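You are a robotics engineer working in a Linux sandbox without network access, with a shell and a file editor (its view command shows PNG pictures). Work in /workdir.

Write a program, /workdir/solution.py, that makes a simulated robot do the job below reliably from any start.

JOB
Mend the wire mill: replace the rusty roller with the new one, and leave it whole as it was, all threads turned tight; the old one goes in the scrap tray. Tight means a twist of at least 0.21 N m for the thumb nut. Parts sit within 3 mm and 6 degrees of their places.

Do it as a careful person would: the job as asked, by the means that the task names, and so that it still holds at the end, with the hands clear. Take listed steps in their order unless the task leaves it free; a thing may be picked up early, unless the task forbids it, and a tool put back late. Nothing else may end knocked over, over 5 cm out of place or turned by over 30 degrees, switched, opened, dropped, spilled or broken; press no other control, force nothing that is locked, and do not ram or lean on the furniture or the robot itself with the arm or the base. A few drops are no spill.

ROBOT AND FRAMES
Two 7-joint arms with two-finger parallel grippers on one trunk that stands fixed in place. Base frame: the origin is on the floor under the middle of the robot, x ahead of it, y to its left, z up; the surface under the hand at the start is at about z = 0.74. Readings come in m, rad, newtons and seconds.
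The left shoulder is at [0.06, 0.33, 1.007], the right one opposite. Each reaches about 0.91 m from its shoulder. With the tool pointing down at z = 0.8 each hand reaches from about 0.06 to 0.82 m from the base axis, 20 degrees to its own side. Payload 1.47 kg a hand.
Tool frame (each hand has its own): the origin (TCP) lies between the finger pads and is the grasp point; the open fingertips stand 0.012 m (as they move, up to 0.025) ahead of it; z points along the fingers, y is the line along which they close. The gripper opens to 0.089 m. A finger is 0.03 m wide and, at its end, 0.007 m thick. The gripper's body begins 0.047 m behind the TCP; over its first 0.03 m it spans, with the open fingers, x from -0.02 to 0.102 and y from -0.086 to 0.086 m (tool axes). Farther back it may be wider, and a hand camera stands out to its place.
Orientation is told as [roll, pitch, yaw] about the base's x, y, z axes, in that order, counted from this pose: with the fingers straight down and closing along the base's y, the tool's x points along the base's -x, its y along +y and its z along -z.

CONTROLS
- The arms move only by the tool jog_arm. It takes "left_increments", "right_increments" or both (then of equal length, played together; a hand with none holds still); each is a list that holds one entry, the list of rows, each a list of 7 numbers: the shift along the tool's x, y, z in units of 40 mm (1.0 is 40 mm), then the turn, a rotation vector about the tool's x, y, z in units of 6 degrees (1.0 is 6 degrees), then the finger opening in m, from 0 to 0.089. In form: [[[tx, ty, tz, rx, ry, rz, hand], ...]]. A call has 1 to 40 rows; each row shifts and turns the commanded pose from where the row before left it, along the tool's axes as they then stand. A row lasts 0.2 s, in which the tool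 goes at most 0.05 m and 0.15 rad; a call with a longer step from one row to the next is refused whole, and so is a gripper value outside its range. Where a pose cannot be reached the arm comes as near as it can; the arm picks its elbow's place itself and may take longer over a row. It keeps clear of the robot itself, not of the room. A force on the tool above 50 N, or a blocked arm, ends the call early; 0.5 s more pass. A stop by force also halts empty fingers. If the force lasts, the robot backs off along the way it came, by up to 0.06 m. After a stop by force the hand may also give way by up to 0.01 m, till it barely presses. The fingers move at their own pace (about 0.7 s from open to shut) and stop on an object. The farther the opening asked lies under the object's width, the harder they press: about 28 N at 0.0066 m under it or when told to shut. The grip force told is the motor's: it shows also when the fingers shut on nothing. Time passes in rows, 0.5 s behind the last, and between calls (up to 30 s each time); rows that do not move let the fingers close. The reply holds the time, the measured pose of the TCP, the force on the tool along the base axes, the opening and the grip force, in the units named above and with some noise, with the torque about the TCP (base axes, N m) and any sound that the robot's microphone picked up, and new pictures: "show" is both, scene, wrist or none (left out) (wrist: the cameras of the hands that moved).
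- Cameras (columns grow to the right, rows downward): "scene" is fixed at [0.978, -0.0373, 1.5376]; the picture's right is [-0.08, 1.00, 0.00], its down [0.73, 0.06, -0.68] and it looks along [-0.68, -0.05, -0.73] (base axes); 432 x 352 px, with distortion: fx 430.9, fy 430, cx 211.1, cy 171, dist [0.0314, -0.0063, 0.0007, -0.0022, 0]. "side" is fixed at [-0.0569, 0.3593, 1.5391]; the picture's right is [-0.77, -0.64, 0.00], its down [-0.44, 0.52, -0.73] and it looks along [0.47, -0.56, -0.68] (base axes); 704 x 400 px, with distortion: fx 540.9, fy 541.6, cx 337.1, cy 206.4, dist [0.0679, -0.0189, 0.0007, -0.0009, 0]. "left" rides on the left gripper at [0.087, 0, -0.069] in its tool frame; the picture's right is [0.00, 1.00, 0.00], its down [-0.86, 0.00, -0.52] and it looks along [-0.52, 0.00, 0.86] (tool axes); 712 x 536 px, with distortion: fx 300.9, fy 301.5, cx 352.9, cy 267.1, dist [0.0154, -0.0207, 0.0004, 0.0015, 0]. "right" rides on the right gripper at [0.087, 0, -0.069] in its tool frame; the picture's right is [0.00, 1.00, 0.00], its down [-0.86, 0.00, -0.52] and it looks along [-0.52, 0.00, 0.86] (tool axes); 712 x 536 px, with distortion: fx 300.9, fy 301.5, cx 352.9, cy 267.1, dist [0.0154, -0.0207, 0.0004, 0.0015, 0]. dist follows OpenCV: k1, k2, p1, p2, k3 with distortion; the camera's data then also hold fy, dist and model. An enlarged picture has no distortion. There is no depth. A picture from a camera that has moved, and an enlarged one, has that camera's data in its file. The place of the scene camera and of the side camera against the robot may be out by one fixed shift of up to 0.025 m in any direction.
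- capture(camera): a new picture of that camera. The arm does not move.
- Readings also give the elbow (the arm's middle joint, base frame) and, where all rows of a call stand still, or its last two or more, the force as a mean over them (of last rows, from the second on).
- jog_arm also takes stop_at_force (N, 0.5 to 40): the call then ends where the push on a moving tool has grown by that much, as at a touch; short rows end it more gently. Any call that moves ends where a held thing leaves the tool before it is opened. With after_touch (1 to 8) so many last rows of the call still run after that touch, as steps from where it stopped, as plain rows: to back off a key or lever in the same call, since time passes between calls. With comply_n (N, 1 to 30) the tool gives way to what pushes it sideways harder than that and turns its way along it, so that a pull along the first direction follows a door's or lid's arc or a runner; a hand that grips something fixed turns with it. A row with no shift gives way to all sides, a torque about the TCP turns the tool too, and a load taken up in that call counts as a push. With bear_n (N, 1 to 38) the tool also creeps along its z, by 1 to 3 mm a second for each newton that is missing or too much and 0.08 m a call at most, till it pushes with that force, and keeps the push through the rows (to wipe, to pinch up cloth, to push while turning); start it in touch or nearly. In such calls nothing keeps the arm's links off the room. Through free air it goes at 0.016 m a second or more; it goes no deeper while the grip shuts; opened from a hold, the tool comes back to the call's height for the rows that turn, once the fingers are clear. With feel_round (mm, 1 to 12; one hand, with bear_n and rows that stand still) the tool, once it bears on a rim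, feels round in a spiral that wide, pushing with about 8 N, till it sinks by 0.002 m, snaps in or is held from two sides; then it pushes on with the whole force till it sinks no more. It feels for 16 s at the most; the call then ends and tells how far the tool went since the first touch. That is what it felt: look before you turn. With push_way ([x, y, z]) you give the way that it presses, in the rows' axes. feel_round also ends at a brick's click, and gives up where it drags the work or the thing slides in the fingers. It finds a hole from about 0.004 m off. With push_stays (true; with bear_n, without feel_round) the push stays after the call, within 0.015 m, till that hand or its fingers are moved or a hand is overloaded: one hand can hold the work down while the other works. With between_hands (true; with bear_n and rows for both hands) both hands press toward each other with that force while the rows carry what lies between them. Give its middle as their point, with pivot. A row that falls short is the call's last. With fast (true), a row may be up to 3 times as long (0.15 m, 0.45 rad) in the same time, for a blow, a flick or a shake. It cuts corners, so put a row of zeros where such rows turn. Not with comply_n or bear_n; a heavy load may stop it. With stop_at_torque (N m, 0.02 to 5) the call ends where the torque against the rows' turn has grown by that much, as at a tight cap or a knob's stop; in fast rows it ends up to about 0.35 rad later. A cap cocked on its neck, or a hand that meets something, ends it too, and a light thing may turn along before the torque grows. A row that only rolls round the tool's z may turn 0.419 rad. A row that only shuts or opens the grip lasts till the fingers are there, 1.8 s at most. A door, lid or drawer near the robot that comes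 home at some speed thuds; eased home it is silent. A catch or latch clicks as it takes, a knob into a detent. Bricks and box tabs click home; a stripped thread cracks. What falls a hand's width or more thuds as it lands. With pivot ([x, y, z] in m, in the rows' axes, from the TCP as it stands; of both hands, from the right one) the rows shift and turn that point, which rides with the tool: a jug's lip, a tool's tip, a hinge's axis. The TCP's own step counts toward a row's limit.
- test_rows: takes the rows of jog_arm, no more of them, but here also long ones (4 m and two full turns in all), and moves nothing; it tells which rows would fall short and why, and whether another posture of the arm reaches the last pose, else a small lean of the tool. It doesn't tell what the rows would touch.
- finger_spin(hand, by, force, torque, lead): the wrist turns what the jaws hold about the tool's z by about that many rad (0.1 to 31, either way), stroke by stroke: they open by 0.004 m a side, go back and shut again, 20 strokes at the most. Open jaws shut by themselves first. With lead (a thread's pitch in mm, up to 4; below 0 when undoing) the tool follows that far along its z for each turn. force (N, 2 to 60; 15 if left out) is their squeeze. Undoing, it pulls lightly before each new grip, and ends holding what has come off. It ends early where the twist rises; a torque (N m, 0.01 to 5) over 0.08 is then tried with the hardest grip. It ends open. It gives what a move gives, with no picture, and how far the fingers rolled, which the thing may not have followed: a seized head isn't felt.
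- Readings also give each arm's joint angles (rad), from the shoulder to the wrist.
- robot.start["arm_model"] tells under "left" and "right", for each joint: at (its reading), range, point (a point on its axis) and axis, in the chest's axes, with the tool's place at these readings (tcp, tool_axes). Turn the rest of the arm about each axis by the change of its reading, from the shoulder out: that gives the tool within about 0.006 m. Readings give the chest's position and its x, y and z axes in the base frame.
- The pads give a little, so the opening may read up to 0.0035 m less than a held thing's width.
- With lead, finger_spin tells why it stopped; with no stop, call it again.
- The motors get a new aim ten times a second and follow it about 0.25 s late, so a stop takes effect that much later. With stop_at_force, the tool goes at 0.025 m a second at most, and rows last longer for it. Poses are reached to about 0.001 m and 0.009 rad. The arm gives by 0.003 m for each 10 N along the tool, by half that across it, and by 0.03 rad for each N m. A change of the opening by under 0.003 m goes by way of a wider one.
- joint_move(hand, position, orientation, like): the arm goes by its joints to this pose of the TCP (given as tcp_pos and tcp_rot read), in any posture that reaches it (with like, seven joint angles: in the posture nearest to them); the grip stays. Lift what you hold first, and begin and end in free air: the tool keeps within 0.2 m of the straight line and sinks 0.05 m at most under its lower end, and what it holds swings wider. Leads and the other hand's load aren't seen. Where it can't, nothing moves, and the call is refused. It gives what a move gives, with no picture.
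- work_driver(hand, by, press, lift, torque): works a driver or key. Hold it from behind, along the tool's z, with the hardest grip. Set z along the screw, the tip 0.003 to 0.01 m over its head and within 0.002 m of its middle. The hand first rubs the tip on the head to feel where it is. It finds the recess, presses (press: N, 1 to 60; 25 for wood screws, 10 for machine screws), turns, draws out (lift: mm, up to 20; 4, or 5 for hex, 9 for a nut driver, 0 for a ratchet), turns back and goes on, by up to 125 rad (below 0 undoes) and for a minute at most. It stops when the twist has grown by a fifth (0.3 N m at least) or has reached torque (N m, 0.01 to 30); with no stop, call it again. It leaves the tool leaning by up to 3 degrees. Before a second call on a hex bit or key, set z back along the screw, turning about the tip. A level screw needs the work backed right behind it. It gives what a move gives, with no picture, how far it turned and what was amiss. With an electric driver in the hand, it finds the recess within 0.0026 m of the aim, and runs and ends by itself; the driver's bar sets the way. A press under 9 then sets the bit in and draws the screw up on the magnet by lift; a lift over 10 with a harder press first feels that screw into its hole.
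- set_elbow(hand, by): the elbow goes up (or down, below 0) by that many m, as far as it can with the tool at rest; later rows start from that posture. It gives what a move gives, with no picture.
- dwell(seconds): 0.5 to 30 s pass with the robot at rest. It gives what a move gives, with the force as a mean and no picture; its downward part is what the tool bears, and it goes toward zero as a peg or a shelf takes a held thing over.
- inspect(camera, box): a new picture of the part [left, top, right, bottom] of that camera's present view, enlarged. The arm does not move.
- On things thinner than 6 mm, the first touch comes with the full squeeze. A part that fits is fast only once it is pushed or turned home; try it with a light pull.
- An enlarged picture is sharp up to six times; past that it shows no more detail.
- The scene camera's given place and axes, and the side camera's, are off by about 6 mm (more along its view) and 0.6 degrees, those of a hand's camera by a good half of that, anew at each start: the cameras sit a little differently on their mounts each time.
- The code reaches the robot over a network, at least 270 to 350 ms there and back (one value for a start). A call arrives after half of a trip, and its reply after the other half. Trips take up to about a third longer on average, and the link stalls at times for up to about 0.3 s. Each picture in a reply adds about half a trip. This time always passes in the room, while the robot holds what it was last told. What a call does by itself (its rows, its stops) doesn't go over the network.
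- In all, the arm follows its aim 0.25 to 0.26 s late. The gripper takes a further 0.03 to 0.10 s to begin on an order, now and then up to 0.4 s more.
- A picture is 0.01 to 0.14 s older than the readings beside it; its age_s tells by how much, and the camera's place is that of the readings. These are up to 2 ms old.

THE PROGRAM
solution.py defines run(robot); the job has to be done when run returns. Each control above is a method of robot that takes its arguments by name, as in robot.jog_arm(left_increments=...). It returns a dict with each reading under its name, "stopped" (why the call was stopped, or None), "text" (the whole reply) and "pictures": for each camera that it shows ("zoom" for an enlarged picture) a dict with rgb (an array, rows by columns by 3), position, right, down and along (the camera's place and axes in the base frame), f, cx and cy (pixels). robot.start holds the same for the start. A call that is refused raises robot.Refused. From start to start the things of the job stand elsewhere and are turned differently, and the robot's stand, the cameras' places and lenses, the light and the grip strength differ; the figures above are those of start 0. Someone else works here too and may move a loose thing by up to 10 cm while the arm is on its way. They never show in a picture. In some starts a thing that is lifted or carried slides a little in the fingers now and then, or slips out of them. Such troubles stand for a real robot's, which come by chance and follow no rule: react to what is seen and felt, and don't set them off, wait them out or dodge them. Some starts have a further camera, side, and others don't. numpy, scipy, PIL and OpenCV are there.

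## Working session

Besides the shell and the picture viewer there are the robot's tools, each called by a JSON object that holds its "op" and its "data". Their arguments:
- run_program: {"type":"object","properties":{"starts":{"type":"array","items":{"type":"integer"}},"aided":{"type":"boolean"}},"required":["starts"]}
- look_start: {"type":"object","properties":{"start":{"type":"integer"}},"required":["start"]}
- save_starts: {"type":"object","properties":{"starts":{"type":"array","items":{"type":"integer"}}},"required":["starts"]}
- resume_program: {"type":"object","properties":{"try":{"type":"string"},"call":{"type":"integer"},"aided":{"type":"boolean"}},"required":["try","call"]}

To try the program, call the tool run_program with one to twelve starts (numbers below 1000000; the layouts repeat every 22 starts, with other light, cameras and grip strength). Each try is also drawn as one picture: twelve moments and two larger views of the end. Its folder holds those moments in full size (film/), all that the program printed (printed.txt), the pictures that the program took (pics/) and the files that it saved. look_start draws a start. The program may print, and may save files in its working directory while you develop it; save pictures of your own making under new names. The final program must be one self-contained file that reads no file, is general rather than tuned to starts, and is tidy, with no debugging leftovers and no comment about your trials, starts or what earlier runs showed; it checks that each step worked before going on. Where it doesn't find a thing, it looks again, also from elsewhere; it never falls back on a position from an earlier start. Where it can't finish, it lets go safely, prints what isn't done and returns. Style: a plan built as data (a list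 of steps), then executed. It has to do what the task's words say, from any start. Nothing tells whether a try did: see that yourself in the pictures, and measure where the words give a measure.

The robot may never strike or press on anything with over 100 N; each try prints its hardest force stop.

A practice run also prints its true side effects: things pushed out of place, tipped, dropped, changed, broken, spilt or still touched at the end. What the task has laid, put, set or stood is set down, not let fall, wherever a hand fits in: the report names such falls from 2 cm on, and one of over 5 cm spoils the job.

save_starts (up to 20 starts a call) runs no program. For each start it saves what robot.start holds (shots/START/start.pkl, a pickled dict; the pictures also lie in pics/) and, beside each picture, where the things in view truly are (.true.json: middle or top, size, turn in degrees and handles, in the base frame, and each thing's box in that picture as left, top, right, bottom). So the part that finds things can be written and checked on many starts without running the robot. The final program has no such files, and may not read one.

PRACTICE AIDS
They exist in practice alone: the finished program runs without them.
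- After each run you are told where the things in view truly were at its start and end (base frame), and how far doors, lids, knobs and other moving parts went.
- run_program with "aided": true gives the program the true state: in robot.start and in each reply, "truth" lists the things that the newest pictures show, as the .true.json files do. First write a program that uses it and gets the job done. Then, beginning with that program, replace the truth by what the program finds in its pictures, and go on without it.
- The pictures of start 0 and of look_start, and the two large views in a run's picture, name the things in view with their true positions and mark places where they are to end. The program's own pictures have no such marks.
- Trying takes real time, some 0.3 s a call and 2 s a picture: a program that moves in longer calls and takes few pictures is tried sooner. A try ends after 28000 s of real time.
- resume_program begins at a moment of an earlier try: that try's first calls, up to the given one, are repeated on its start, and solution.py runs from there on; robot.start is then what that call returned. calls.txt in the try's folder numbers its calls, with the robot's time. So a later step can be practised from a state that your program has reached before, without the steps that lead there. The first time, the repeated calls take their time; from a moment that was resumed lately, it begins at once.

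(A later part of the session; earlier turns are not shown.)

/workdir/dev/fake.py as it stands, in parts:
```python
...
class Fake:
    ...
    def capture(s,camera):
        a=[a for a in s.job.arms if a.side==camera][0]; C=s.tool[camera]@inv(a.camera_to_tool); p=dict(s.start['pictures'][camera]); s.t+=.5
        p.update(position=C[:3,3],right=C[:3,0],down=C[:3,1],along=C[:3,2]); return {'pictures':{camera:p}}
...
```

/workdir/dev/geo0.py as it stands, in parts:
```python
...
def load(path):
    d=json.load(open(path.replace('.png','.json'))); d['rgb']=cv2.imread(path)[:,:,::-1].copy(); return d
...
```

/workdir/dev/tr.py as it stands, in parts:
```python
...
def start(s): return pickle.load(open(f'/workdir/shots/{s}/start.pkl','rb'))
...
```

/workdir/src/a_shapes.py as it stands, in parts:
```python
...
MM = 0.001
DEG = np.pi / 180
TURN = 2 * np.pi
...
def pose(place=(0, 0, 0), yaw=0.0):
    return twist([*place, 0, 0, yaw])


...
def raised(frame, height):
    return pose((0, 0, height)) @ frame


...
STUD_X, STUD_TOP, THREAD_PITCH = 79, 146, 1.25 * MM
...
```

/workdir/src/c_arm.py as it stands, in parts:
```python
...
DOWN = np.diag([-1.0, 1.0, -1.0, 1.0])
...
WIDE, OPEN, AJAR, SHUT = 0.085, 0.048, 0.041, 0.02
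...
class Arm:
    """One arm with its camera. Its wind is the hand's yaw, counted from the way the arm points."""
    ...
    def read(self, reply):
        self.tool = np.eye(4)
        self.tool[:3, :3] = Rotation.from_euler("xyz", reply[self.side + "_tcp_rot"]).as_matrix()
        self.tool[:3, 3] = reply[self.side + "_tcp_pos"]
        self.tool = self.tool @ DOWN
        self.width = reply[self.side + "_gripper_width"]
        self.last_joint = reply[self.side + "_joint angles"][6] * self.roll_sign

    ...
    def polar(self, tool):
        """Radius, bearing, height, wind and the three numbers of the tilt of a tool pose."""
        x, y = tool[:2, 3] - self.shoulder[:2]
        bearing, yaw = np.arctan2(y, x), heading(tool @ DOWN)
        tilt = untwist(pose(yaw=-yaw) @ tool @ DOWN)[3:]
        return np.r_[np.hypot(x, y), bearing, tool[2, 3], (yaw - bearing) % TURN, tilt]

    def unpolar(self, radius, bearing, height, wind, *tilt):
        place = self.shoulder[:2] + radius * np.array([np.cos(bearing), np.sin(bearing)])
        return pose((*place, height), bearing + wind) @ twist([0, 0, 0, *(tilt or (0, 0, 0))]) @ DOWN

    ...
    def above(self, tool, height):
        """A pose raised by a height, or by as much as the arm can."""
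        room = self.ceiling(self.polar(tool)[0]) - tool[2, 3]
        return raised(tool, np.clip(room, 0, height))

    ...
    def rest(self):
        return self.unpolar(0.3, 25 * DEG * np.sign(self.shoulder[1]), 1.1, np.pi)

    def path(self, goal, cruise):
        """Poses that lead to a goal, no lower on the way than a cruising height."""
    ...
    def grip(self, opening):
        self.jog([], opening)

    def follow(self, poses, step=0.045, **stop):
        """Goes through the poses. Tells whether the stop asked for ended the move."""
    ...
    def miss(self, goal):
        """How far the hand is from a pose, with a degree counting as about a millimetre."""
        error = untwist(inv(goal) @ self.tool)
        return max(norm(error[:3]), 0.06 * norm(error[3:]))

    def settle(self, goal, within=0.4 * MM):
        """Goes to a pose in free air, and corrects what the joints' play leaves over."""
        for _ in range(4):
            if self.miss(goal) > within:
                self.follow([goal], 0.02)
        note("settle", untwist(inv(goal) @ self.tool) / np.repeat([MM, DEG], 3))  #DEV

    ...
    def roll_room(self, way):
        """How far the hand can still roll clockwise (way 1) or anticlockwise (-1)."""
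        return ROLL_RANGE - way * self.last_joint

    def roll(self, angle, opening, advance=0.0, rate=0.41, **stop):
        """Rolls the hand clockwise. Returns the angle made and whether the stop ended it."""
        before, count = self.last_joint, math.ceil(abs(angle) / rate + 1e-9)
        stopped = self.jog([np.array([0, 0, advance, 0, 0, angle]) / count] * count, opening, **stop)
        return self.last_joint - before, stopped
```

```bash
cd /workdir && for r in runs/01[56]_*; do echo "== $r: $(tr '\n' '|' < $r/printed.txt | cut -c1-420)"; done; grep -h -B3 "slipped" runs/01[56]_*/log.txt | cut -c1-260 | head -40
```

```text
== runs/015_start0: Could not unscrew the crank-side nut: the crank-side nut slipped out of the right hand.|Could not screw on the crank-side nut: no hand can get at the crank-side nut.|Could not screw on the crank-side nut: no hand can get at the crank-side nut.|Could not screw on the crank-side nut: no hand can get at the crank-side nut.|Could not screw on the crank-side nut: no hand can get at the crank-side nut.|Not done: screw on t
== runs/015_start6: The mill is mended.|sim time 922.0 calls 432 cpu 91|
== runs/015_start9: Could not unscrew the crank-side nut: the crank-side nut slipped out of the left hand.|Could not put back the bridge: the fingers missed the bridge.|Could not screw on the crank-side nut: no hand can get at the crank-side nut.|Could not screw on the crank-side nut: no hand can get at the crank-side nut.|Could not screw on the crank-side nut: no hand can get at the crank-side nut.|Could not screw on the crank-side nut
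== runs/016_start23: Could not put back the bridge: the left arm fell short of its aim.|Could not clear the hand: the left arm was stopped: stopped in row 5 (left hand): the force on the tool passed its limit at 50 N (the readings are from after the stop); the commanded pose is now the measured one.|Could not put back the bridge: the bridge slipped out of the left hand.|Could not put back the bridge: no hand can get at the bridge.|Could 
== runs/016_start24: The mill is mended.|sim time 809.5 calls 373 cpu 88|
== runs/016_start26: The mill is mended.|sim time 799.7 calls 379 cpu 74|
== runs/016_start27: Could not put back the grooved roller: the grooved roller slipped out of the left hand.|Could not put back the grooved roller: no hand can get at the grooved roller.|Could not put back the grooved roller: no hand can get at the grooved roller.|Could not put back the grooved roller: no hand can get at the grooved roller.|Not done: put back the grooved roller; put back the bridge; screw on the crank-side nut; screw on 
== runs/016_start30: Could not unscrew the crank-side nut: the crank-side nut slipped out of the left hand.|Could not take out the grooved roller: the grooved roller slipped out of the left hand.|Could not put in the new roller: the new roller slipped out of the left hand.|Could not put back the grooved roller: no hand can get at the grooved roller.|Could not put back the grooved roller: no hand can get at the grooved roller.|Could not c
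== runs/016_start32: Could not take out the grooved roller: the left arm fell short of its aim.|Could not clear the hand: the left arm fell short of its aim.|Could not lay the rusty roller in the scrap tray: the grooved roller slipped out of the left hand.|Could not lay the rusty roller in the scrap tray: the rusty roller is not seen in its seat.|Could not lay the rusty roller in the scrap tray: the rusty roller is not seen in its seat.|
== runs/016_start33: Could not unscrew the crank-side nut: the left arm fell short of its aim.|Could not clear the hand: the left arm fell short of its aim.|Could not unscrew the crank-side nut: the left arm fell short of its aim.|Could not clear the hand: the left arm fell short of its aim.|Could not unscrew the crank-side nut: the left arm fell short of its aim.|Could not clear the hand: the left arm fell short of its aim.|Could not un
== runs/016_start34: Could not take out the grooved roller: the left arm fell short of its aim.|Could not clear the hand: the left arm fell short of its aim.|Could not lay the rusty roller in the scrap tray: the grooved roller slipped out of the left hand.|Could not lay the rusty roller in the scrap tray: the rusty roller is not seen in its seat.|Could not lay the rusty roller in the scrap tray: the rusty roller is not seen in its seat.|
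== runs/016_start35: Could not screw on the crank-side nut: the fingers missed the crank-side nut.|The mill is mended.|sim time 1031.6 calls 564 cpu 80|
== runs/016_start36: Could not unscrew the crank-side nut: the left arm was stopped: stopped in row 4 (left hand): the force on the tool passed its limit at 50 N (the readings are from after the stop); the commanded pose is now the measured one.|Could not clear the hand: the left arm fell short of its aim.|Could not unscrew the other nut: the left arm fell short of its aim.|Could not clear the hand: the crank-side nut slipped out of the 
== runs/016_start39: Could not put back the grooved roller: the fingers met something on their way to the grooved roller.|The mill is mended.|sim time 958.9 calls 471 cpu 97|
== runs/016_start41: The mill is mended.|sim time 772.2 calls 346 cpu 78|
 132.3 #44 spot crank-side nut [ 0.16   0.08   0.011 -0.     0.     2.356]
 132.3 #44 travel right cruise 0.940 spare 0.0019 rows 36 [0.501 0.202 0.818 2.024]
 144.8 #45     jog r 36  [0.526, -0.1994, 0.9404] [  -0.3   -0.3 -158.7] F [0.4, -0.5, 0.2] Tz 0.0 w 0.0197 0.0 q [ 0.19  0.08  0.09  2.03 -0.    1.04 -0.1 ] ez 1.2945 heard: thud | stopped in row 24 (right hand): the held thing left the tool; the commanded po
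 144.8 #45 TROUBLE unscrew the crank-side nut the crank-side nut slipped out of the right hand
--
 150.2 #60 spot crank-side nut [0.04  0.12  0.011 0.    0.    3.142]
 150.2 #60 travel left cruise 0.940 spare 0.0016 rows 30 [ 0.631 -0.572  0.818  2.496]
 156.8 #61     jog l 30  [0.4688, -0.05, 0.9387] [  0.2  -0.1 -69.5] F [0.5, 0.5, -0.4] Tz 0.01 w 0.0201 0.1 q [ 1.65  0.59 -1.13  1.69  0.56  1.23  2.31] ez 1.2385 heard: thud | stopped in row 1 (left hand): the held thing left the tool; the commanded pose is
 156.8 #61 TROUBLE unscrew the crank-side nut the crank-side nut slipped out of the left hand
--
 718.5 #363 ===== put back the bridge
 718.5 #363 travel left cruise 0.921 spare 0.0110 rows 11 [ 0.413 -0.529  0.841  2.1  ]
 720.7 #364     jog l 11  [0.5617, 0.1101, 0.9275] [  0.4   7.4 123.2] F [-0.2, -0.6, 0.5] Tz 0.02 w 0.0203 0.2 q [ 0.87  0.26 -0.52  1.9   0.26  0.93 -0.77] ez 1.2775 stops so far: 1, the hardest at 50 N | stopped in row 5 (left hand): the held thing left the
 720.7 #364 TROUBLE put back the bridge the bridge slipped out of the left hand
--
 502.1 #222     jog l 3  [0.5016, 0.2369, 0.8114] [   0.2    0.  -134.9] F [-0.3, 0.1, -6.0] Tz -0.03 w 0.0296 24.9 q [ 0.68  0.21 -0.47  2.31  0.16  0.65  0.88] ez 1.2843 
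 502.1 #222 travel left cruise 0.960 spare 0.0010 rows 19 [ 0.611 -0.373  0.908  2.73 ]
 506.0 #223     jog l 19  [0.537, 0.2033, 0.9599] [   0.4   -0.2 -159.6] F [-2.0, -1.9, -0.3] Tz 0.01 w 0.0204 0.0 q [ 0.69  0.09 -0.45  1.96  0.05  1.09  0.57] ez 1.2939 heard: thud | stopped in row 9 (left hand): the held thing left the tool; the commanded p
 506.0 #223 TROUBLE put back the grooved roller the grooved roller slipped out of the left hand
--
 132.1 #52 spot crank-side nut [-0.02  -0.12   0.011  0.     0.     2.356]
 132.1 #52 travel left cruise 0.940 spare 0.0016 rows 36 [ 0.412 -0.594  0.818  2.197]
 147.2 #53     jog l 36  [0.4008, 0.0994, 0.9286] [ 0.3  0.6 92. ] F [0.6, 0.7, -0.5] Tz 0.01 w 0.0199 0.1 q [ 2.33  0.58 -1.89  2.28  0.62  1.14 -1.44] ez 1.26 heard: thud | stopped in row 34 (left hand): the held thing left the tool; the commanded pose is no
 147.2 #53 TROUBLE unscrew the crank-side nut the crank-side nut slipped out of the left hand
--
 314.6 #132 spot grooved roller [0.16  0.08  0.015 0.    0.    2.356]
 314.6 #132 travel left cruise 0.960 spare 0.0109 rows 25 [ 0.679 -0.65   0.821  4.575]
 326.6 #133     jog l 25  [0.6004, -0.0797, 0.821] [  -0.1    0.3 -135.5] F [0.1, -0.1, 0.5] Tz -0.01 w 0.0198 0.1 q [ 1.21  1.24 -1.2   1.07  1.1   1.42  1.01] ez 1.0825 heard: thud | stopped in row 25 (left hand): the held thing left the tool; the commanded 
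 326.6 #133 TROUBLE take out the grooved roller the grooved roller slipped out of the left hand
--
 389.8 #165     jog l 3  [0.6321, 0.1889, 0.8151] [   0.1    0.3 -112.6] F [-0.5, 0.8, 1.0] Tz -0.01 w 0.0304 0.1 q [ 1.15  1.14 -1.32  1.63  1.14  1.31  0.81] ez 1.1156 
 389.8 #165 travel left cruise 0.960 spare 0.0010 rows 28 [ 0.524 -0.499  0.908  2.067]
 393.5 #166     jog l 28  [0.6323, 0.1887, 0.8141] [   0.1    0.3 -112.6] F [0.6, 0.0, 3.0] Tz 0.01 w 0.0203 0.0 q [ 1.14  1.13 -1.31  1.63  1.13  1.3   0.81] ez 1.1165 stopped in row 1 (left hand): the held thing left the tool; the commanded pose is now the m
 393.5 #166 TROUBLE put in the new roller the new roller slipped out of the left hand
--
 347.9 #141 travel left cruise 0.952 spare 0.0010 rows 13 [ 0.507 -0.633  0.932  2.203]
 351.7 #142     jog l 13  [0.4672, 0.0289, 0.9313] [-0.2  0.  90.1] F [-0.2, -0.3, -4.9] Tz 0.03 w 0.0294 26.9 q [ 2.63 -1.29 -1.32  1.86 -1.23  1.72 -0.16] ez 1.1016 
 353.0 #143     jog l 1  [0.4676, 0.0292, 0.9313] [-0.2  0.  90.2] F [0.1, 0.0, -0.8] Tz -0.02 w 0.0485 0.1 q [ 2.63 -1.29 -1.32  1.86 -1.23  1.72 -0.16] ez 1.1002 
 353.0 #143 TROUBLE lay the rusty roller in the scrap tray the grooved roller slipped out of the left hand
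--
```

```bash
cd /workdir && for r in 005 006; do echo == $r; grep -n "finger_spin" runs/${r}_start9/solution.py | head -4; cut -c1-330 runs/${r}_start9/printed.txt | tail -12; done; echo; grep -l stop_at_torque runs/0*/solution.py | head -8; awk '/===== screw on the other/,/===== tighten the other/' runs/016_start24/log.txt | grep -E "stop_at_torque" | cut -c1-200 | tail -3;  awk '/===== tighten the crank/,0' runs/016_start24/log.txt | cut -c1-200
```

```text
== 005
39:        o=s.r.finger_spin(hand=s.h,**kw); print('spin',kw); s.show(o); return o
t 54.8 l [0.4704, 0.1087, 0.9058] [ -0.3   0.2 169.9]  F [0.2, -0.4, 0.0] T [-0.02, -0.02, 0.03] w 0.0477 0.0 q [2.16 0.32]  fingers rolled: -6.283 | strokes: 4
   truth thumb nut [0.47, 0.109, 0.886] -90.0 0 [0.878, 0.895]
   truth thumb nut [0.47, -0.049, 0.885] -90.0 0 [0.877, 0.894]
Traceback (most recent call last):
  File "solution.py", line 66, in run
    if o['left_grasp_force']>3: break
       ~^^^^^^^^^^^^^^^^^^^^
KeyError: 'left_grasp_force'
== 006
40:        o=s.r.finger_spin(hand=s.h,**kw); print('spin',kw); s.show(o); return o
spin {'by': -12.6, 'lead': -1.25}
t 311.9 l [0.4704, 0.1087, 0.9172] [ -0.1   0.3 142.7]  F [-1.0, -0.6, 0.1] T [-0.03, 0.0, -0.01] w 0.0479 0.1 q [ 2.14 -0.14]  fingers rolled: -12.601 | strokes: 7
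   truth thumb nut [0.47, 0.109, 0.893] 58.0 0 [0.884, 0.901]
   truth thumb nut [0.47, -0.049, 0.885] -90.0 0 [0.877, 0.894]
spin {'by': -12.6, 'lead': -1.25}
t 359.5 l [0.47, 0.1089, 0.9185] [  0.1  -0.1 156.9]  F [-0.2, 0.3, 0.5] T [-0.02, 0.0, 0.03] w 0.0477 0.0 q [2.14 0.1 ] it turns too hard, or the strokes slip, at about 0.67 N m fingers rolled: -3.613 | strokes: 6 | stopped: it turns too hard, or the strokes slip, at about 0.67 N m
   truth thumb nut [0.47, 0.109, 0.893] 56.0 0 [0.884, 0.901]
   truth thumb nut [0.47, -0.049, 0.885] -90.0 0 [0.877, 0.894]
{'stopped': 'it turns too hard, or the strokes slip, at about 0.67 N m', 'text': 't: 359.5\nleft_tcp_pos: [0.47, 0.1089, 0.9185]\nleft_tcp_rot: [0.002, -0.002, 2.738]\nleft_contact_force: [-0.2, 0.3, 0.5]\nleft_mean force: [0.03, -0.04, -0.02]\nleft_ft_torque: [-0.02, 0.0, 0.03]\nleft_gripper_width: 0.0477\nleft_grasp_force: 0.0
t 361.0 l [0.4704, 0.1092, 0.9489] [  0.   -0.1 156.9] err [0.4 0.3 0.4] [ 0.1 -0.  -0. ] F [-0.6, 0.3, 0.7] T [0.0, 0.02, -0.05] w 0.0446 0.0 q [2.08 0.09]  
   truth thumb nut [0.47, 0.109, 0.893] 56.0 0 [0.884, 0.901]
   truth thumb nut [0.47, -0.049, 0.885] -90.0 0 [0.877, 0.894]

runs/007_start9/solution.py
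runs/008_start9/solution.py
runs/009_start9/solution.py
runs/015_start0/solution.py
runs/015_start6/solution.py
runs/015_start9/solution.py
runs/016_start23/solution.py
runs/016_start24/solution.py
 741.8 #338     jog r 13 {'stop_at_torque': 0.15} [0.5199, -0.2409, 0.907] [-0.1 -0.2 42. ] F [2.3, 2.7, 0.7] Tz 0.0 w 0.0312 27.7 q [ 0.2   0.06 -0.01  2.15  0.    0.92  2.6 ] ez 1.2968 
 750.3 #341     jog r 13 {'stop_at_torque': 0.15} [0.5196, -0.2411, 0.9051] [-0.1 -0.4 42.4] F [0.5, -0.5, 0.3] Tz 0.04 w 0.0297 27.0 q [ 0.19  0.06 -0.    2.16  0.    0.92  2.59] ez 1.2959 
 759.8 #345     jog r 13 {'stop_at_torque': 0.15} [0.5206, -0.2414, 0.9047] [ -0.1   0.3 143.2] F [0.3, 1.5, 0.2] Tz -0.12 w 0.0318 27.9 q [ 0.14  0.07  0.06  2.15 -0.01  0.92  0.84] ez 1.295 stopped 
 786.6 #360 ===== tighten the crank-side nut
 786.6 #360 travel right cruise 0.944 spare 0.0024 rows 9 [ 0.465 -0.15   0.944  5.061]
 789.9 #361     jog r 9  [0.5203, -0.3984, 0.9432] [ -0.1   0.  -78.7] F [-0.2, 0.9, 0.6] Tz 0.0 w 0.0407 0.1 q [-0.01  0.01 -0.14  2.1   0.    1.03 -1.92] ez 1.2971 
 791.2 #362     jog r 1  [0.5196, -0.3987, 0.9433] [ -0.1  -0.1 -78.7] F [-0.7, -0.1, 0.5] Tz -0.03 w 0.0479 0.0 q [-0.01  0.01 -0.14  2.1   0.    1.03 -1.92] ez 1.2971 
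 792.2 #363     jog r 1  [0.5196, -0.4001, 0.9295] [ -0.1  -0.1 -78.7] F [0.6, -0.6, 0.0] Tz 0.0 w 0.0479 0.1 q [-0.01  0.03 -0.14  2.12  0.    1.   -1.92] ez 1.2987 
 792.2 #363 settle [-0.729 -0.421 -0.5    0.115 -0.114  0.097]
 794.2 #364     jog r 6 {'stop_at_force': 5} [0.5205, -0.3978, 0.904] [  0.2   0.3 -78.3] F [-0.2, -0.3, -1.2] Tz -0.03 w 0.0479 0.0 q [-0.01  0.06 -0.14  2.16  0.02  0.92 -1.94] ez 1.2959 
 795.6 #365     jog r 2  [0.5205, -0.3978, 0.9042] [  0.2   0.3 -78.3] F [-0.2, 0.1, -0.4] Tz 0.02 w 0.0408 0.3 q [-0.01  0.06 -0.14  2.16  0.02  0.92 -1.94] ez 1.2959 
 796.7 #366     jog r 1  [0.5204, -0.3991, 0.9043] [ -0.2   0.  -78.2] F [0.2, -1.1, 0.4] Tz 0.01 w 0.0408 0.1 q [-0.01  0.06 -0.14  2.16  0.01  0.92 -1.93] ez 1.2972 
 796.7 #366 settle [ 0.09   0.562 -0.3    0.172 -0.    -0.057]
 797.9 #367     jog r 1  [0.52, -0.399, 0.9043] [ -0.2   0.  -78.1] F [-1.0, 0.2, 0.6] Tz 0.08 w 0.0303 27.3 q [-0.01  0.06 -0.14  2.16  0.01  0.93 -1.93] ez 1.2972 
 800.4 #368     jog r 26 {'stop_at_torque': 0.33} [0.5199, -0.3991, 0.9042] [ -0.1  -0.2 -98.1] F [-0.8, 0.5, 0.6] Tz 0.02 w 0.03 26.8 q [-0.    0.06 -0.15  2.16  0.01  0.92 -1.58] ez 1.2972 stopped i
 800.4 #368 stroke crank-side nut turned 0.35 height -0.07 True
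 801.7 #369     jog r 1  [0.5197, -0.399, 0.9041] [ -0.2  -0.2 -98.3] F [0.0, 0.1, -0.7] Tz 0.0 w 0.0413 0.0 q [-0.    0.06 -0.15  2.16  0.01  0.92 -1.58] ez 1.2972 
 803.3 #370     jog r 4  [0.5196, -0.3996, 0.935] [ -0.1  -0.2 -98.3] F [-0.5, 0.0, -0.1] Tz 0.0 w 0.0413 0.1 q [-0.    0.02 -0.14  2.11  0.    1.01 -1.58] ez 1.2995 
 804.5 #371     jog r 2  [0.5203, -0.399, 0.9782] [ -0.2  -0.2 -98.3] F [0.7, -0.3, -0.5] Tz 0.02 w 0.0413 0.1 q [-0.   -0.02 -0.14  2.03 -0.    1.13 -1.57] ez 1.2999 
 804.5 #372       truth thumb nut (0.52, -0.399, 0.885) -28.0 0
 804.5 #372 view right
 804.5 #372   sight crank-side nut edges 0.79 colours 0.83 [-0.187 -0.268  0.046 -0.1   -0.186  0.036]
 804.5 #372 ===== withdraw the hand
 804.5 #372 travel right cruise 0.979 spare 0.0250 rows 16 [ 0.3   -0.436  1.1    3.142]
 809.5 #373     jog r 16  [0.3313, -0.4569, 1.1002] [ -0.1   0.2 155.1] F [-0.4, 0.4, 0.6] Tz -0.02 w 0.0413 0.1 q [-0.35 -0.6  -0.06  2.2  -0.03  1.54  0.04] ez 1.2795 
```

```bash
mkdir -p /workdir/exp && cd /workdir && cat > exp/base.py <<'EOF'


import pickle
np.set_printoptions(suppress=True, linewidth=200, precision=3)
def note(*a): pass
LAST = {}
def show(arm, r, tag=""):
    s = arm.side; LAST["r"] = r
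    extra = " | ".join(l for l in r["text"].split("\n") if not l.startswith(("t:", "left_", "right_", "chest")) and "joints allow" not in l)
    if VERB[0] or tag: print("%6.1f" % r["t"], tag, s[0], r[s + "_tcp_pos"], np.degrees(r[s + "_tcp_rot"]).round(1), "F", r[s + "_contact_force"], "T", r[s + "_ft_torque"], "w", r[s + "_gripper_width"], "q", np.round(r[s + "_joint angles"], 2), "ez", r[s + "_elbow"][2], extra[:160])
VERB = [False]
def note_reply(arm, reply, rows, stop): show(arm, reply)
class Resumed:
    def __init__(s, robot, n):
        s._r = robot; s.Refused = robot.Refused
        s.start = {**pickle.load(open(f"/workdir/shots/{n}/start.pkl", "rb")), **{k: v for k, v in robot.start.items() if k != "pictures"}}
    def __getattr__(s, n): return getattr(s._r, n)
EOF
cat > exp/mk.py <<'EOF'
import sys
s=''.join(open('/workdir/src/'+f).read() for f in ('a_shapes.py','b_vision.py','c_arm.py'))+open('/workdir/exp/base.py').read()+open(sys.argv[1]).read()
open('/workdir/solution.py','w').write(s); compile(s,'s','exec')
EOF
cat > exp/e1.py <<'EOF'
def run(robot):
    robot = Resumed(robot, 24); arm = Arm(robot, "right")
    nuts = {"crank": (0.52, -0.399), "other": (0.52, -0.241)}
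    def yaws():
        o = robot.capture(camera="right"); return [(t["centre"], t["yaw"]) for t in o["truth"] if t["name"] == "thumb nut" and "centre" in t]
    def goto(n):
        tool = arm.unpolar(*arm.polar(pose((*nuts[n], 0.904)))[:3], 290 * DEG)
        arm.follow(arm.path(raised(tool, 0.04), 0.945)); arm.grip(OPEN); arm.settle(raised(tool, .025), MM); arm.settle(tool, .6 * MM); arm.grip(SHUT)
    def leave():
        arm.grip(AJAR); arm.follow([raised(arm.tool, .04)], .015)
    for n, steps in (("crank", 6), ("other", 3), ("crank", 3), ("other", 10), ("crank", 10)):
        goto(n); print(n, yaws(), "Tz after grip", LAST["r"]["right_ft_torque"][2])
        ts = []
        for k in range(steps):
            arm.roll(0.13, SHUT, rate=0.07); ts.append((LAST["r"]["right_ft_torque"][2], LAST["r"]["right_gripper_width"]))
        print("   ", ts); o = robot.dwell(seconds=2); print("    dwell", o["right_ft_torque"], [k for k in o if "mean" in k], yaws())
        leave()
    for n in ("crank", "other"):
        goto(n)
        for tq in (0.1, 0.2, 0.3, 0.4):
            arm.grip(AJAR); arm.grip(SHUT); t0 = LAST["r"]["right_ft_torque"][2]
            print(n, tq, t0, arm.roll(0.6, SHUT, rate=0.05, stop_at_torque=tq), LAST["r"]["right_ft_torque"][2], yaws())
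        leave()
EOF
python3 exp/mk.py exp/e1.py
```

```text
(no output)
```

{"op": "resume_program", "data": {"try": "016_start24", "call": 348, "aided": true}}

```text
start 24: the program ran to its end; ended at 966 s after 147 calls; force stops 0; side effects: none; picture: runs/017_start24/film.png
truly, at the start (base frame, m): new roller middle [0.503, -0.147, 0.755], turned 40.0 degrees; grooved roller middle [0.52, -0.325, 0.846], turned -90.0 degrees; mill bridge middle [0.52, -0.32, 0.869], turned -90.0 degrees; thumb nut middle [0.52, -0.241, 0.885], turned -90.0 degrees; thumb nut middle [0.52, -0.399, 0.885], turned -90.0 degrees; rusty roller middle [0.52, -0.325, 0.815], turned -90.0 degrees; scrap top [0.385, -0.545, 0.744], turned -90.0 degrees; scrap tray middle [0.385, -0.545, 0.752], turned -90.0 degrees; wire mill leaflet middle [0.709, -0.43, 0.873], turned -96.0 degrees
truly, at the end (base frame, m): new roller middle [0.52, -0.325, 0.815], turned -90.0 degrees; grooved roller middle [0.52, -0.324, 0.846], turned -90.0 degrees; mill bridge middle [0.52, -0.32, 0.869], turned -90.0 degrees; thumb nut middle [0.401, -0.221, 0.748], turned -13.0 degrees; thumb nut middle [0.4, -0.321, 0.748], turned -96.0 degrees; rusty roller middle [0.386, -0.542, 0.759], turned 90.0 degrees; scrap top [0.385, -0.545, 0.744], turned -90.0 degrees; wire mill leaflet middle [0.709, -0.43, 0.873], turned -96.0 degrees; scrap tray middle [0.385, -0.545, 0.752], turned -90.0 degrees
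), (0.01, 0.0197), (0.01, 0.0197), (0.0, 0.0197), (0.01, 0.0197), (0.0, 0.0197)]
    dwell [0.04, 0.01, -0.02] ['left_mean force', 'right_mean force'] [([0.401, -0.221, 0.748], -13.0), ([0.4, -0.321, 0.748], -96.0)]
other [([0.401, -0.221, 0.748], -13.0), ([0.4, -0.321, 0.748], -96.0)] Tz after grip -0.02
    [(-0.06, 0.0198), (0.02, 0.0198), (-0.01, 0.0198)]
    dwell [0.04, 0.0, -0.03] ['left_mean force', 'right_mean force'] [([0.401, -0.221, 0.748], -13.0), ([0.4, -0.321, 0.748], -96.0)]
crank [([0.401, -0.221, 0.748], -13.0), ([0.4, -0.321, 0.748], -96.0)] Tz after grip -0.02
    [(0.02, 0.0196), (0.0, 0.0196), (-0.02, 0.0196)]
    dwell [-0.02, 0.02, 0.05] ['left_mean force', 'right_mean force'] [([0.401, -0.221, 0.748], -13.0), ([0.4, -0.321, 0.748], -96.0)]
other [([0.401, -0.221, 0.748], -13.0), ([0.4, -0.321, 0.748], -96.0)] Tz after grip -0.02
    [(-0.02, 0.0197), (0.0, 0.0197), (0.03, 0.0197), (0.0, 0.0197), (-0.01, 0.0197), (-0.02, 0.0197), (0.02, 0.0197), (-0.01, 0.0197), (0.02, 0.0197), (-0.02, 0.0197)]
    dwell [0.01, 0.01, 0.0] ['left_mean force', 'right_mean force'] [([0.401, -0.221, 0.748], -13.0), ([0.4, -0.321, 0.748], -96.0)]
crank [([0.401, -0.221, 0.748], -13.0), ([0.4, -0.321, 0.748], -96.0)] Tz after grip -0.01
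    [(0.0, 0.0197), (0.0, 0.0197), (-0.01, 0.0197), (0.0, 0.0197), (-0.06, 0.0197), (-0.02, 0.0197), (-0.03, 0.0197), (0.01, 0.0197), (0.06, 0.0197), (-0.02, 0.0197)]
    dwell [0.0, -0.02, 0.03] ['left_mean force', 'right_mean force'] [([0.401, -0.221, 0.748], -13.0), ([0.4, -0.321, 0.748], -96.0)]
crank 0.1 -0.03 (np.float64(0.5919999999999999), False) 0.02 [([0.401, -0.221, 0.748], -13.0), ([0.4, -0.321, 0.748], -96.0)]
crank 0.2 0.02 (np.float64(0.6000000000000001), False) -0.01 [([0.401, -0.221, 0.748], -13.0), ([0.4, -0.321, 0.748], -96.0)]
crank 0.3 0.04 (np.float64(0.594), False) -0.01 [([0.401, -0.221, 0.748], -13.0), ([0.4, -0.321, 0.748], -96.0)]
crank 0.4 0.04 (np.float64(0.606), False) -0.01 [([0.401, -0.221, 0.748], -13.0), ([0.4, -0.321, 0.748], -96.0)]
other 0.1 -0.02 (np.float64(0.597), False) -0.01 [([0.401, -0.221, 0.748], -13.0), ([0.4, -0.321, 0.748], -96.0)]
other 0.2 0.02 (np.float64(0.599), False) 0.01 [([0.401, -0.221, 0.748], -13.0), ([0.4, -0.321, 0.748], -96.0)]
other 0.3 -0.02 (np.float64(0.6), False) -0.01 [([0.401, -0.221, 0.748], -13.0), ([0.4, -0.321, 0.748], -96.0)]
other 0.4 -0.01 (np.float64(0.5960000000000001), False) 0.0 [([0.401, -0.221, 0.748], -13.0), ([0.4, -0.321, 0.748], -96.0)]
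```

```bash
cd /workdir && sed -n '346,349p;370,380p' runs/016_start24/calls.txt; head -c 600 runs/017_start24/printed.txt; sed -n '1,2p;346,350p' runs/017_start24/calls.txt; grep -E "=====|truth thumb" runs/016_start24/log.txt | cut -c1-120 | tail -32
```

```text
346 761.0 s jog_arm
347 762.6 s jog_arm
348 763.9 s jog_arm
349 769.5 s jog_arm
370 803.3 s jog_arm
371 804.5 s jog_arm
372 804.9 s capture
373 809.5 s jog_arm
crank [([0.401, -0.221, 0.748], -13.0), ([0.4, -0.321, 0.748], -96.0)] Tz after grip -0.02
    [(0.04, 0.0197), (0.01, 0.0197), (0.01, 0.0197), (0.0, 0.0197), (0.01, 0.0197), (0.0, 0.0197)]
    dwell [0.04, 0.01, -0.02] ['left_mean force', 'right_mean force'] [([0.401, -0.221, 0.748], -13.0), ([0.4, -0.321, 0.748], -96.0)]
other [([0.401, -0.221, 0.748], -13.0), ([0.4, -0.321, 0.748], -96.0)] Tz after grip -0.02
    [(-0.06, 0.0198), (0.02, 0.0198), (-0.01, 0.0198)]
    dwell [0.04, 0.0, -0.03] ['left_mean force', 'right_mean force'] [([0.401, -0.221, 0.748], -13.0), ([0.4, -0.321, 0.748], -961 10.7 s jog_arm
2 13.6 s jog_arm
346 751.9 s jog_arm
347 753.5 s jog_arm
348 754.8 s jog_arm
349 763.4 s jog_arm
350 764.7 s jog_arm
   0.0 #0       truth thumb nut (0.52, -0.241, 0.885) -90.0 0
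   0.0 #0       truth thumb nut (0.52, -0.399, 0.885) -90.0 0
   0.0 #0 ===== find the mill, the scrap tray and the new roller
  25.5 #9 ===== unscrew the crank-side nut
 157.8 #52       truth thumb nut (0.399, -0.322, 0.798) -106.0 0
 168.0 #59       truth thumb nut (0.52, -0.241, 0.885) -90.0 0
 168.0 #59       truth thumb nut (0.4, -0.32, 0.748) -106.0 0
 168.0 #59 ===== unscrew the other nut
 267.3 #100       truth thumb nut (0.4, -0.219, 0.8) -7.0 0
 277.1 #107       truth thumb nut (0.401, -0.22, 0.748) -7.0 0
 277.1 #107       truth thumb nut (0.4, -0.32, 0.748) -106.0 0
 277.1 #107 ===== lift off the bridge
 314.4 #125 ===== take out the grooved roller
 352.8 #143 ===== lay the rusty roller in the scrap tray
 396.4 #165 ===== put in the new roller
 446.1 #190 ===== put back the grooved roller
 491.2 #217 ===== put back the bridge
 534.8 #246 ===== screw on the crank-side nut
 565.0 #258       truth thumb nut (0.519, -0.399, 0.921) 71.0 0
 653.5 #299 ===== screw on the other nut
 661.1 #302       truth thumb nut (0.401, -0.22, 0.748) -7.0 0
 661.1 #302       truth thumb nut (0.52, -0.399, 0.885) -7.0 0
 677.6 #310       truth thumb nut (0.519, -0.241, 0.919) 99.0 1
 763.9 #348 ===== tighten the other nut
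 786.6 #360       truth thumb nut (0.52, -0.241, 0.885) 22.0 0
 786.6 #360       truth thumb nut (0.52, -0.399, 0.885) -7.0 0
 786.6 #360 ===== tighten the crank-side nut
 804.5 #372       truth thumb nut (0.52, -0.399, 0.885) -28.0 0
 804.5 #372 ===== withdraw the hand
```

View /workdir/runs/017_start24/film.png

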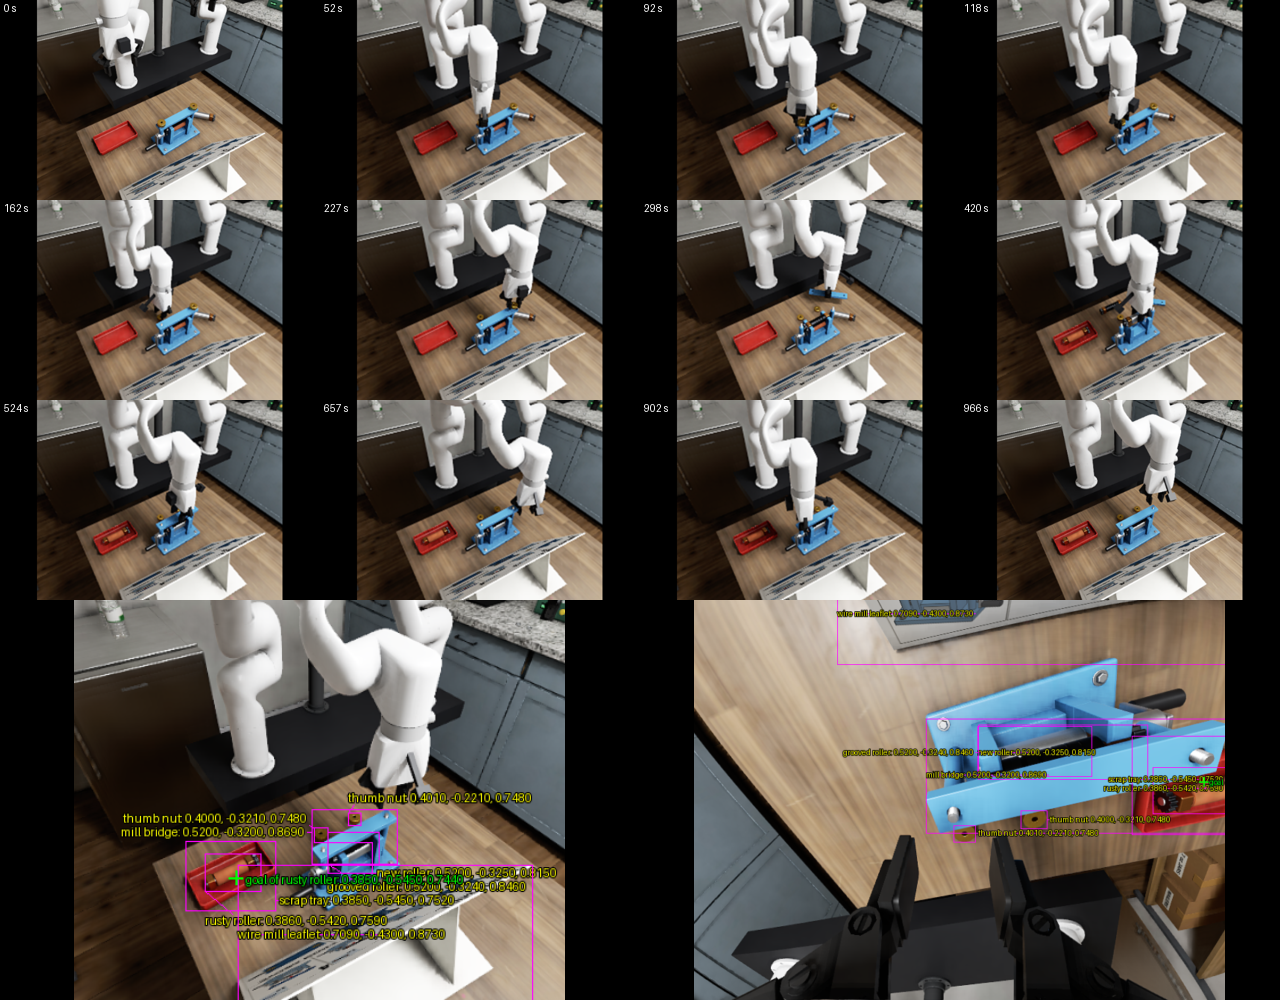

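```bash
cd /workdir && cat > exp/e1.py <<'EOF'
def run(robot):
    arm = Arm(robot, "right")
    nuts = {"crank": (0.52, -0.399), "other": (0.52, -0.241)}
    def yaws():
        o = robot.capture(camera="right"); return [(t["centre"][1:], t["yaw"]) for t in o["truth"] if t["name"] == "thumb nut" and "centre" in t]
    def goto(n):
        tool = arm.unpolar(*arm.polar(pose((*nuts[n], 0.905)))[:3], 290 * DEG)
        arm.follow(arm.path(raised(tool, 0.04), 0.945)); arm.grip(OPEN); arm.settle(raised(tool, .025), MM); arm.settle(tool, .6 * MM)
    def leave():
        arm.grip(AJAR); arm.follow([raised(arm.tool, .04)], .015); print("   left", yaws())
    def loosen(n, turns):
        goto(n)
        for k in range(turns * 2):
            arm.roll(arm.roll_room(1), AJAR); arm.grip(SHUT); arm.roll(-np.pi, SHUT, -THREAD_PITCH / 2)
        leave()
    def snug(n, tq, rate=.41):
        goto(n); total = 0
        for k in range(6):
            arm.roll(-arm.roll_room(-1), AJAR); arm.grip(SHUT); t0 = LAST["r"]["right_ft_torque"][2]
            a, st = arm.roll(3.5, SHUT, 3.5 / TURN * THREAD_PITCH, rate=rate, stop_at_torque=tq); total += a
            if st: break
        print("snug", n, tq, "turned %.2f" % total, t0, LAST["r"]["right_ft_torque"][2]); leave()
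    def steps(n, count, by=0.13):
        goto(n); arm.grip(SHUT); ts = [LAST["r"]["right_ft_torque"][2]]
        for k in range(count):
            arm.roll(by, SHUT, rate=0.07); ts.append((LAST["r"]["right_ft_torque"][2], round(arm.width / MM, 1)))
        print("steps", n, by, ts, "dwell", robot.dwell(seconds=2)["right_ft_torque"][2]); leave()
    loosen("other", 2); loosen("crank", 1)
    snug("crank", .15); snug("other", .15); snug("other", .33, .1)
    steps("crank", 10); steps("other", 4); steps("other", 14, -.13); steps("crank", 4); steps("crank", 14, -.13)
    for n in ("crank", "other", "crank"):
        goto(n); o = robot.finger_spin(hand="right", by=6, torque=0.3, lead=1.25); arm.read(o); arm.opening = 0.04; show(arm, o, "spin " + n); leave()
EOF
python3 exp/mk.py exp/e1.py
```

```text
(no output)
```

{"op": "run_program", "data": {"starts": [24], "aided": true}}

```text
start 24: the program ran to its end; ended at 393 s after 233 calls; force stops 0; side effects: none; picture: runs/018_start24/film.png
truly, at the start (base frame, m): new roller middle [0.503, -0.147, 0.755], turned 40.0 degrees; grooved roller middle [0.52, -0.325, 0.846], turned -90.0 degrees; mill bridge middle [0.52, -0.32, 0.869], turned -90.0 degrees; thumb nut middle [0.52, -0.241, 0.885], turned -90.0 degrees; thumb nut middle [0.52, -0.399, 0.885], turned -90.0 degrees; rusty roller middle [0.52, -0.325, 0.815], turned -90.0 degrees; scrap top [0.385, -0.545, 0.744], turned -90.0 degrees; scrap tray middle [0.385, -0.545, 0.752], turned -90.0 degrees; wire mill leaflet middle [0.709, -0.43, 0.873], turned -96.0 degrees
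truly, at the end (base frame, m): new roller middle [0.503, -0.147, 0.755], turned 40.0 degrees; grooved roller middle [0.52, -0.325, 0.845], turned -90.0 degrees; mill bridge middle [0.52, -0.32, 0.868], turned -90.0 degrees; thumb nut middle [0.52, -0.241, 0.885], turned 172.0 degrees; thumb nut middle [0.52, -0.399, 0.885], turned 179.0 degrees; rusty roller middle [0.52, -0.324, 0.815], turned -90.0 degrees; scrap top [0.385, -0.545, 0.744], turned -90.0 degrees; wire mill leaflet middle [0.709, -0.43, 0.873], turned -96.0 degrees; scrap tray middle [0.385, -0.545, 0.752], turned -90.0 degrees
8], -89.0), ([-0.399, 0.886], -90.0)]
snug crank 0.15 turned 7.52 0.0 -0.08
   left [([-0.241, 0.888], -89.0), ([-0.399, 0.885], -150.0)]
snug other 0.15 turned 12.56 -0.02 -0.12
   left [([-0.241, 0.885], -89.0), ([-0.399, 0.885], -150.0)]
snug other 0.33 turned 1.30 -0.04 -0.28
   left [([-0.241, 0.885], -163.0), ([-0.399, 0.885], -150.0)]
steps crank 0.13 [-0.02, (0.34, 29.7), (0.33, 29.7), (0.34, 29.7), (0.32, 29.7), (0.49, 29.7), (0.56, 29.7), (0.47, 31.4), (0.44, 31.6), (0.25, 32.1), (0.17, 31.7)] dwell 0.08
   left [([-0.241, 0.885], -163.0), ([-0.399, 0.885], 171.0)]
steps other 0.13 [0.03, (0.39, 31.2), (0.39, 31.2), (0.46, 31.2), (0.32, 32.0)] dwell 0.09
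   left [([-0.241, 0.885], 177.0), ([-0.399, 0.885], 171.0)]
steps other -0.13 [0.0, (-0.37, 31.3), (-0.38, 31.3), (-0.31, 31.3), (-0.27, 31.3), (-0.26, 31.3), (-0.17, 31.3), (-0.08, 31.3), (-0.16, 31.3), (-0.18, 31.3), (-0.14, 31.3), (-0.12, 31.3), (-0.15, 31.3), (-0.12, 31.3), (-0.09, 31.3)] dwell -0.05
   left [([-0.241, 0.885], -78.0), ([-0.399, 0.885], 171.0)]
steps crank 0.13 [0.14, (0.5, 30.5), (0.33, 31.1), (0.24, 32.0), (0.12, 31.8)] dwell -0.06
   left [([-0.241, 0.885], -78.0), ([-0.399, 0.885], 170.0)]
steps crank -0.13 [0.09, (-0.48, 29.4), (-0.29, 29.9), (-0.19, 29.9), (-0.13, 29.9), (-0.19, 29.9), (-0.14, 29.4), (-0.16, 29.4), (-0.08, 29.4), (-0.12, 29.4), (-0.11, 29.4), (-0.12, 29.4), (-0.08, 29.4), (-0.1, 29.4), (-0.1, 29.4)] dwell -0.03
   left [([-0.241, 0.885], -78.0), ([-0.399, 0.885], -88.0)]
 334.6 spin crank r [0.5207, -0.3989, 0.9045] [  -0.1   -0.3 -169.7] F [-0.2, 0.3, -0.2] T [0.02, 0.03, -0.02] w 0.0477 q [-1.42  0.24  1.32  2.14 -0.28  0.96 -0.12] ez 1.2867 fingers rolled: 1.117 | strokes: 3 | stopped: the twist at the wrist rose to the torque asked for
   left [([-0.241, 0.885], -78.0), ([-0.399, 0.885], 179.0)]
 366.1 spin other r [0.5194, -0.2422, 0.9052] [  -0.5   -0.1 -121.4] F [1.3, 0.5, -0.6] T [-0.01, 0.02, 0.04] w 0.0459 q [-1.04  0.23  1.28  2.14 -0.26  0.96 -0.64] ez 1.2881 fingers rolled: 1.658 | strokes: 3 | stopped: the twist at the wrist rose to the torque asked for
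   left [([-0.241, 0.885], 172.0), ([-0.399, 0.885], 179.0)]
 390.0 spin crank r [0.5202, -0.3993, 0.9055] [  0.    0.  -79.6] F [-0.7, 0.2, 1.2] T [-0.04, 0.01, -0.01] w 0.0478 q [-1.49  0.31  1.42  2.14 -0.37  0.98 -1.62] ez 1.2827 fingers rolled: 0.017 | strokes: 2 | stopped: the twist at the wrist rose to the torque asked for
   left [([-0.241, 0.885], 172.0), ([-0.399, 0.885], 179.0)]
```

```bash
cd /workdir && grep -E "  jog" runs/016_start33/log.txt | sed -E 's/F \[.*\] Tz.* q /q /' | cut -c1-170 | awk 'NR<=12 || NR%6==0' | head -24; python3 - <<'EOF'
import pickle,numpy as np
np.set_printoptions(suppress=True,precision=4,linewidth=160)
s=pickle.load(open('shots/33/start.pkl','rb'))
m=s['arm_model']['left']
for k in m: print(k,np.array(m[k]).tolist())
for n in (23,24,30,33): 
    s=pickle.load(open(f'shots/{n}/start.pkl','rb')); print(n,s['left_joint angles'],s['right_joint angles'],s['chest position'])
EOF
```

```text
  12.7 #1     jog r 29  [0.3316, -0.4572, 1.099] [  0.   -0.2 155. ] q [-0.3  -0.6  -0.1   2.19 -0.06  1.54  0.06] ez 1.2775 
  15.9 #2     jog l 11  [0.6523, 0.1393, 1.0501] [ 0.2  0.2 42. ] q [ 2.92 -0.8  -2.03  0.97 -0.71  1.71 -1.79] ez 1.1903 
  19.7 #4     jog l 12  [0.6505, 0.1384, 1.05] [ -0.3   0.2 122.3] q [ 2.96 -0.72 -2.2   1.02 -0.56  1.64 -0.43] ez 1.2083 
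  23.5 #6     jog l 12  [0.6502, 0.1389, 1.0504] [   0.2    0.3 -157.9] q [ 2.97 -0.7  -2.24  1.02 -0.54  1.62  0.95] ez 1.2086 
  27.4 #8     jog l 12  [0.6511, 0.1373, 1.0501] [  0.    0.1 -77.8] q [ 2.98 -0.72 -2.23  1.   -0.55  1.64  2.35] ez 1.205 
  51.6 #10     jog l 33  [0.7021, 0.1016, 0.9531] [ -0.1   0.2 111.5] q [ 3.06 -1.23 -1.61  0.74 -1.31  1.79 -0.51] ez 1.1024 left hand out of reach, approached as far as
  53.0 #11     jog l 1  [0.7021, 0.1017, 0.9532] [ -0.1   0.2 111.6] q [ 3.06 -1.23 -1.61  0.74 -1.31  1.79 -0.51] ez 1.1043 
  54.2 #12     jog l 4  [0.7017, 0.1025, 0.9606] [ -0.1   0.2 111.6] q [ 3.07 -1.22 -1.61  0.72 -1.31  1.81 -0.52] ez 1.1055 left hand out of reach, approached as far as 
  56.0 #13     jog l 10  [0.7064, 0.0989, 0.9455] [-0.5  0.2 89.9] q [ 3.07 -1.24 -1.61  0.73 -1.33  1.78 -0.89] ez 1.0982 left hand out of reach, approached as far as th
  57.2 #14     jog l 3  [0.706, 0.1021, 0.9552] [-0.7  0.6 90.5] q [ 3.06 -1.23 -1.6   0.73 -1.32  1.78 -0.88] ez 1.1049 left hand out of reach, approached as far as the 
  58.6 #15     jog l 7  [0.7069, 0.099, 0.9486] [-1.   0.5 83.1] q [ 3.06 -1.24 -1.6   0.74 -1.32  1.77 -1.  ] ez 1.0976 left hand out of reach, approached as far as the 
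  59.9 #16     jog l 3  [0.7065, 0.1016, 0.9572] [-1.2  0.5 83.8] q [ 3.06 -1.2  -1.67  0.74 -1.25  1.76 -1.01] ez 1.1085 left hand out of reach, approached as far as the
at [1.48353, -0.82659, -0.85207, 1.8778, -0.60999, 1.83015, -2.49442]
range [[-3.05433, 3.05433], [-2.02458, 2.05949], [-3.05433, 3.05433], [-0.05236, 3.15905], [-3.05433, 3.05433], [-1.65806, 3.10669], [-3.05433, 3.05433]]
point [[0.06, 0.33, 0.0], [0.06, 0.33, 0.0], [0.0412, 0.5447, 0.1985], [0.0826, 0.5248, 0.2239], [0.3605, 0.3706, 0.3733], [0.3605, 0.3706, 0.3733], [0.4211, 0.3247, 0.2763]]
axis [[0.0, 0.0, -1.0], [0.9962, 0.0871, 0.0], [0.0641, -0.7328, -0.6774], [0.6115, 0.5653, -0.5536], [-0.7711, 0.5826, -0.2569], [0.6028, 0.7979, 0.0], [-0.0003, 0.0003, 1.0]]
slides [False, False, False, False, False, False, False]
tcp [0.4212, 0.3247, 0.1265]
tool_axes [[-1.0, -0.0002, -0.0003], [-0.0002, 1.0, -0.0003], [0.0003, -0.0003, -1.0]]
23 [0.806, -0.515, -0.417, 2.124, -0.201, 1.496, -2.688] [0.995, -0.372, -0.325, 1.967, -0.117, 1.527, -2.445] [0.0, 0.0001, 1.007]
24 [0.873, 0.03, 0.126, 1.419, -0.003, 1.695, -2.143] [-1.143, -0.581, 0.536, 2.154, 0.284, 1.504, 2.438] [-0.0, 0.0, 1.0071]
30 [1.527, -0.602, -0.86, 2.018, -0.443, 1.548, -2.368] [1.005, -0.398, -0.337, 1.885, -0.129, 1.634, -2.457] [-0.0, 0.0001, 1.007]
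33 [1.484, -0.827, -0.852, 1.878, -0.609, 1.831, -2.494] [0.6, -0.168, 0.068, 1.705, 0.012, 1.604, -2.473] [0.0, 0.0, 1.0072]
```

```bash
cd /workdir && cat > exp/e2.py <<'EOF'
def square(robot, arm, goal):
    radius, bearing, height, wind = arm.polar(goal)[:4]
    q = LAST["r"][arm.side + "_joint angles"]; sign = robot.start["arm_model"][arm.side]["axis"][0][2]
    like = [float(bearing * np.sign(sign)), 0.0, 0.0, q[3], 0.0, q[5], float((np.pi - wind) * arm.roll_sign)]
    o = robot.joint_move(hand=arm.side, position=goal[:3, 3].tolist(), orientation=Rotation.from_matrix((goal @ DOWN)[:3, :3]).as_euler("xyz").tolist(), like=like)
    arm.read(o); show(arm, o, "joint_move miss %.1f" % (arm.miss(goal) / MM))
def run(robot):
    LAST["r"] = robot.start; rng = np.random.default_rng(1)
    for side in ("left", "right"):
        arm = Arm(robot, side); s = np.sign(arm.shoulder[1]); show(arm, robot.start, "start")
        square(robot, arm, arm.rest())
        out = []
        for k in range(24):
            goal = arm.unpolar(rng.uniform(.3, .66), -s * rng.uniform(-.3, .8), 1.04, rng.uniform(45, 315) * DEG)
            goal = arm.above(raised(goal, -.3), .3)
            try: arm.follow(arm.path(goal, 1.0))
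            except Trouble as e: print(e)
            q = LAST["r"][side + "_joint angles"]; out.append((round(arm.polar(goal)[0], 2), q[1], q[2], q[4]))
            if k == 15:
                show(arm, LAST["r"], "before"); o = robot.set_elbow(hand=side, by=0.2); arm.read(o); show(arm, o, "elbow")
        print(np.array(out).T.round(2)); show(arm, LAST["r"], "before"); square(robot, arm, arm.tool)
        arm.follow(arm.path(arm.rest(), 1.1))
EOF
python3 exp/mk.py exp/e2.py
```

```text
(no output)
```

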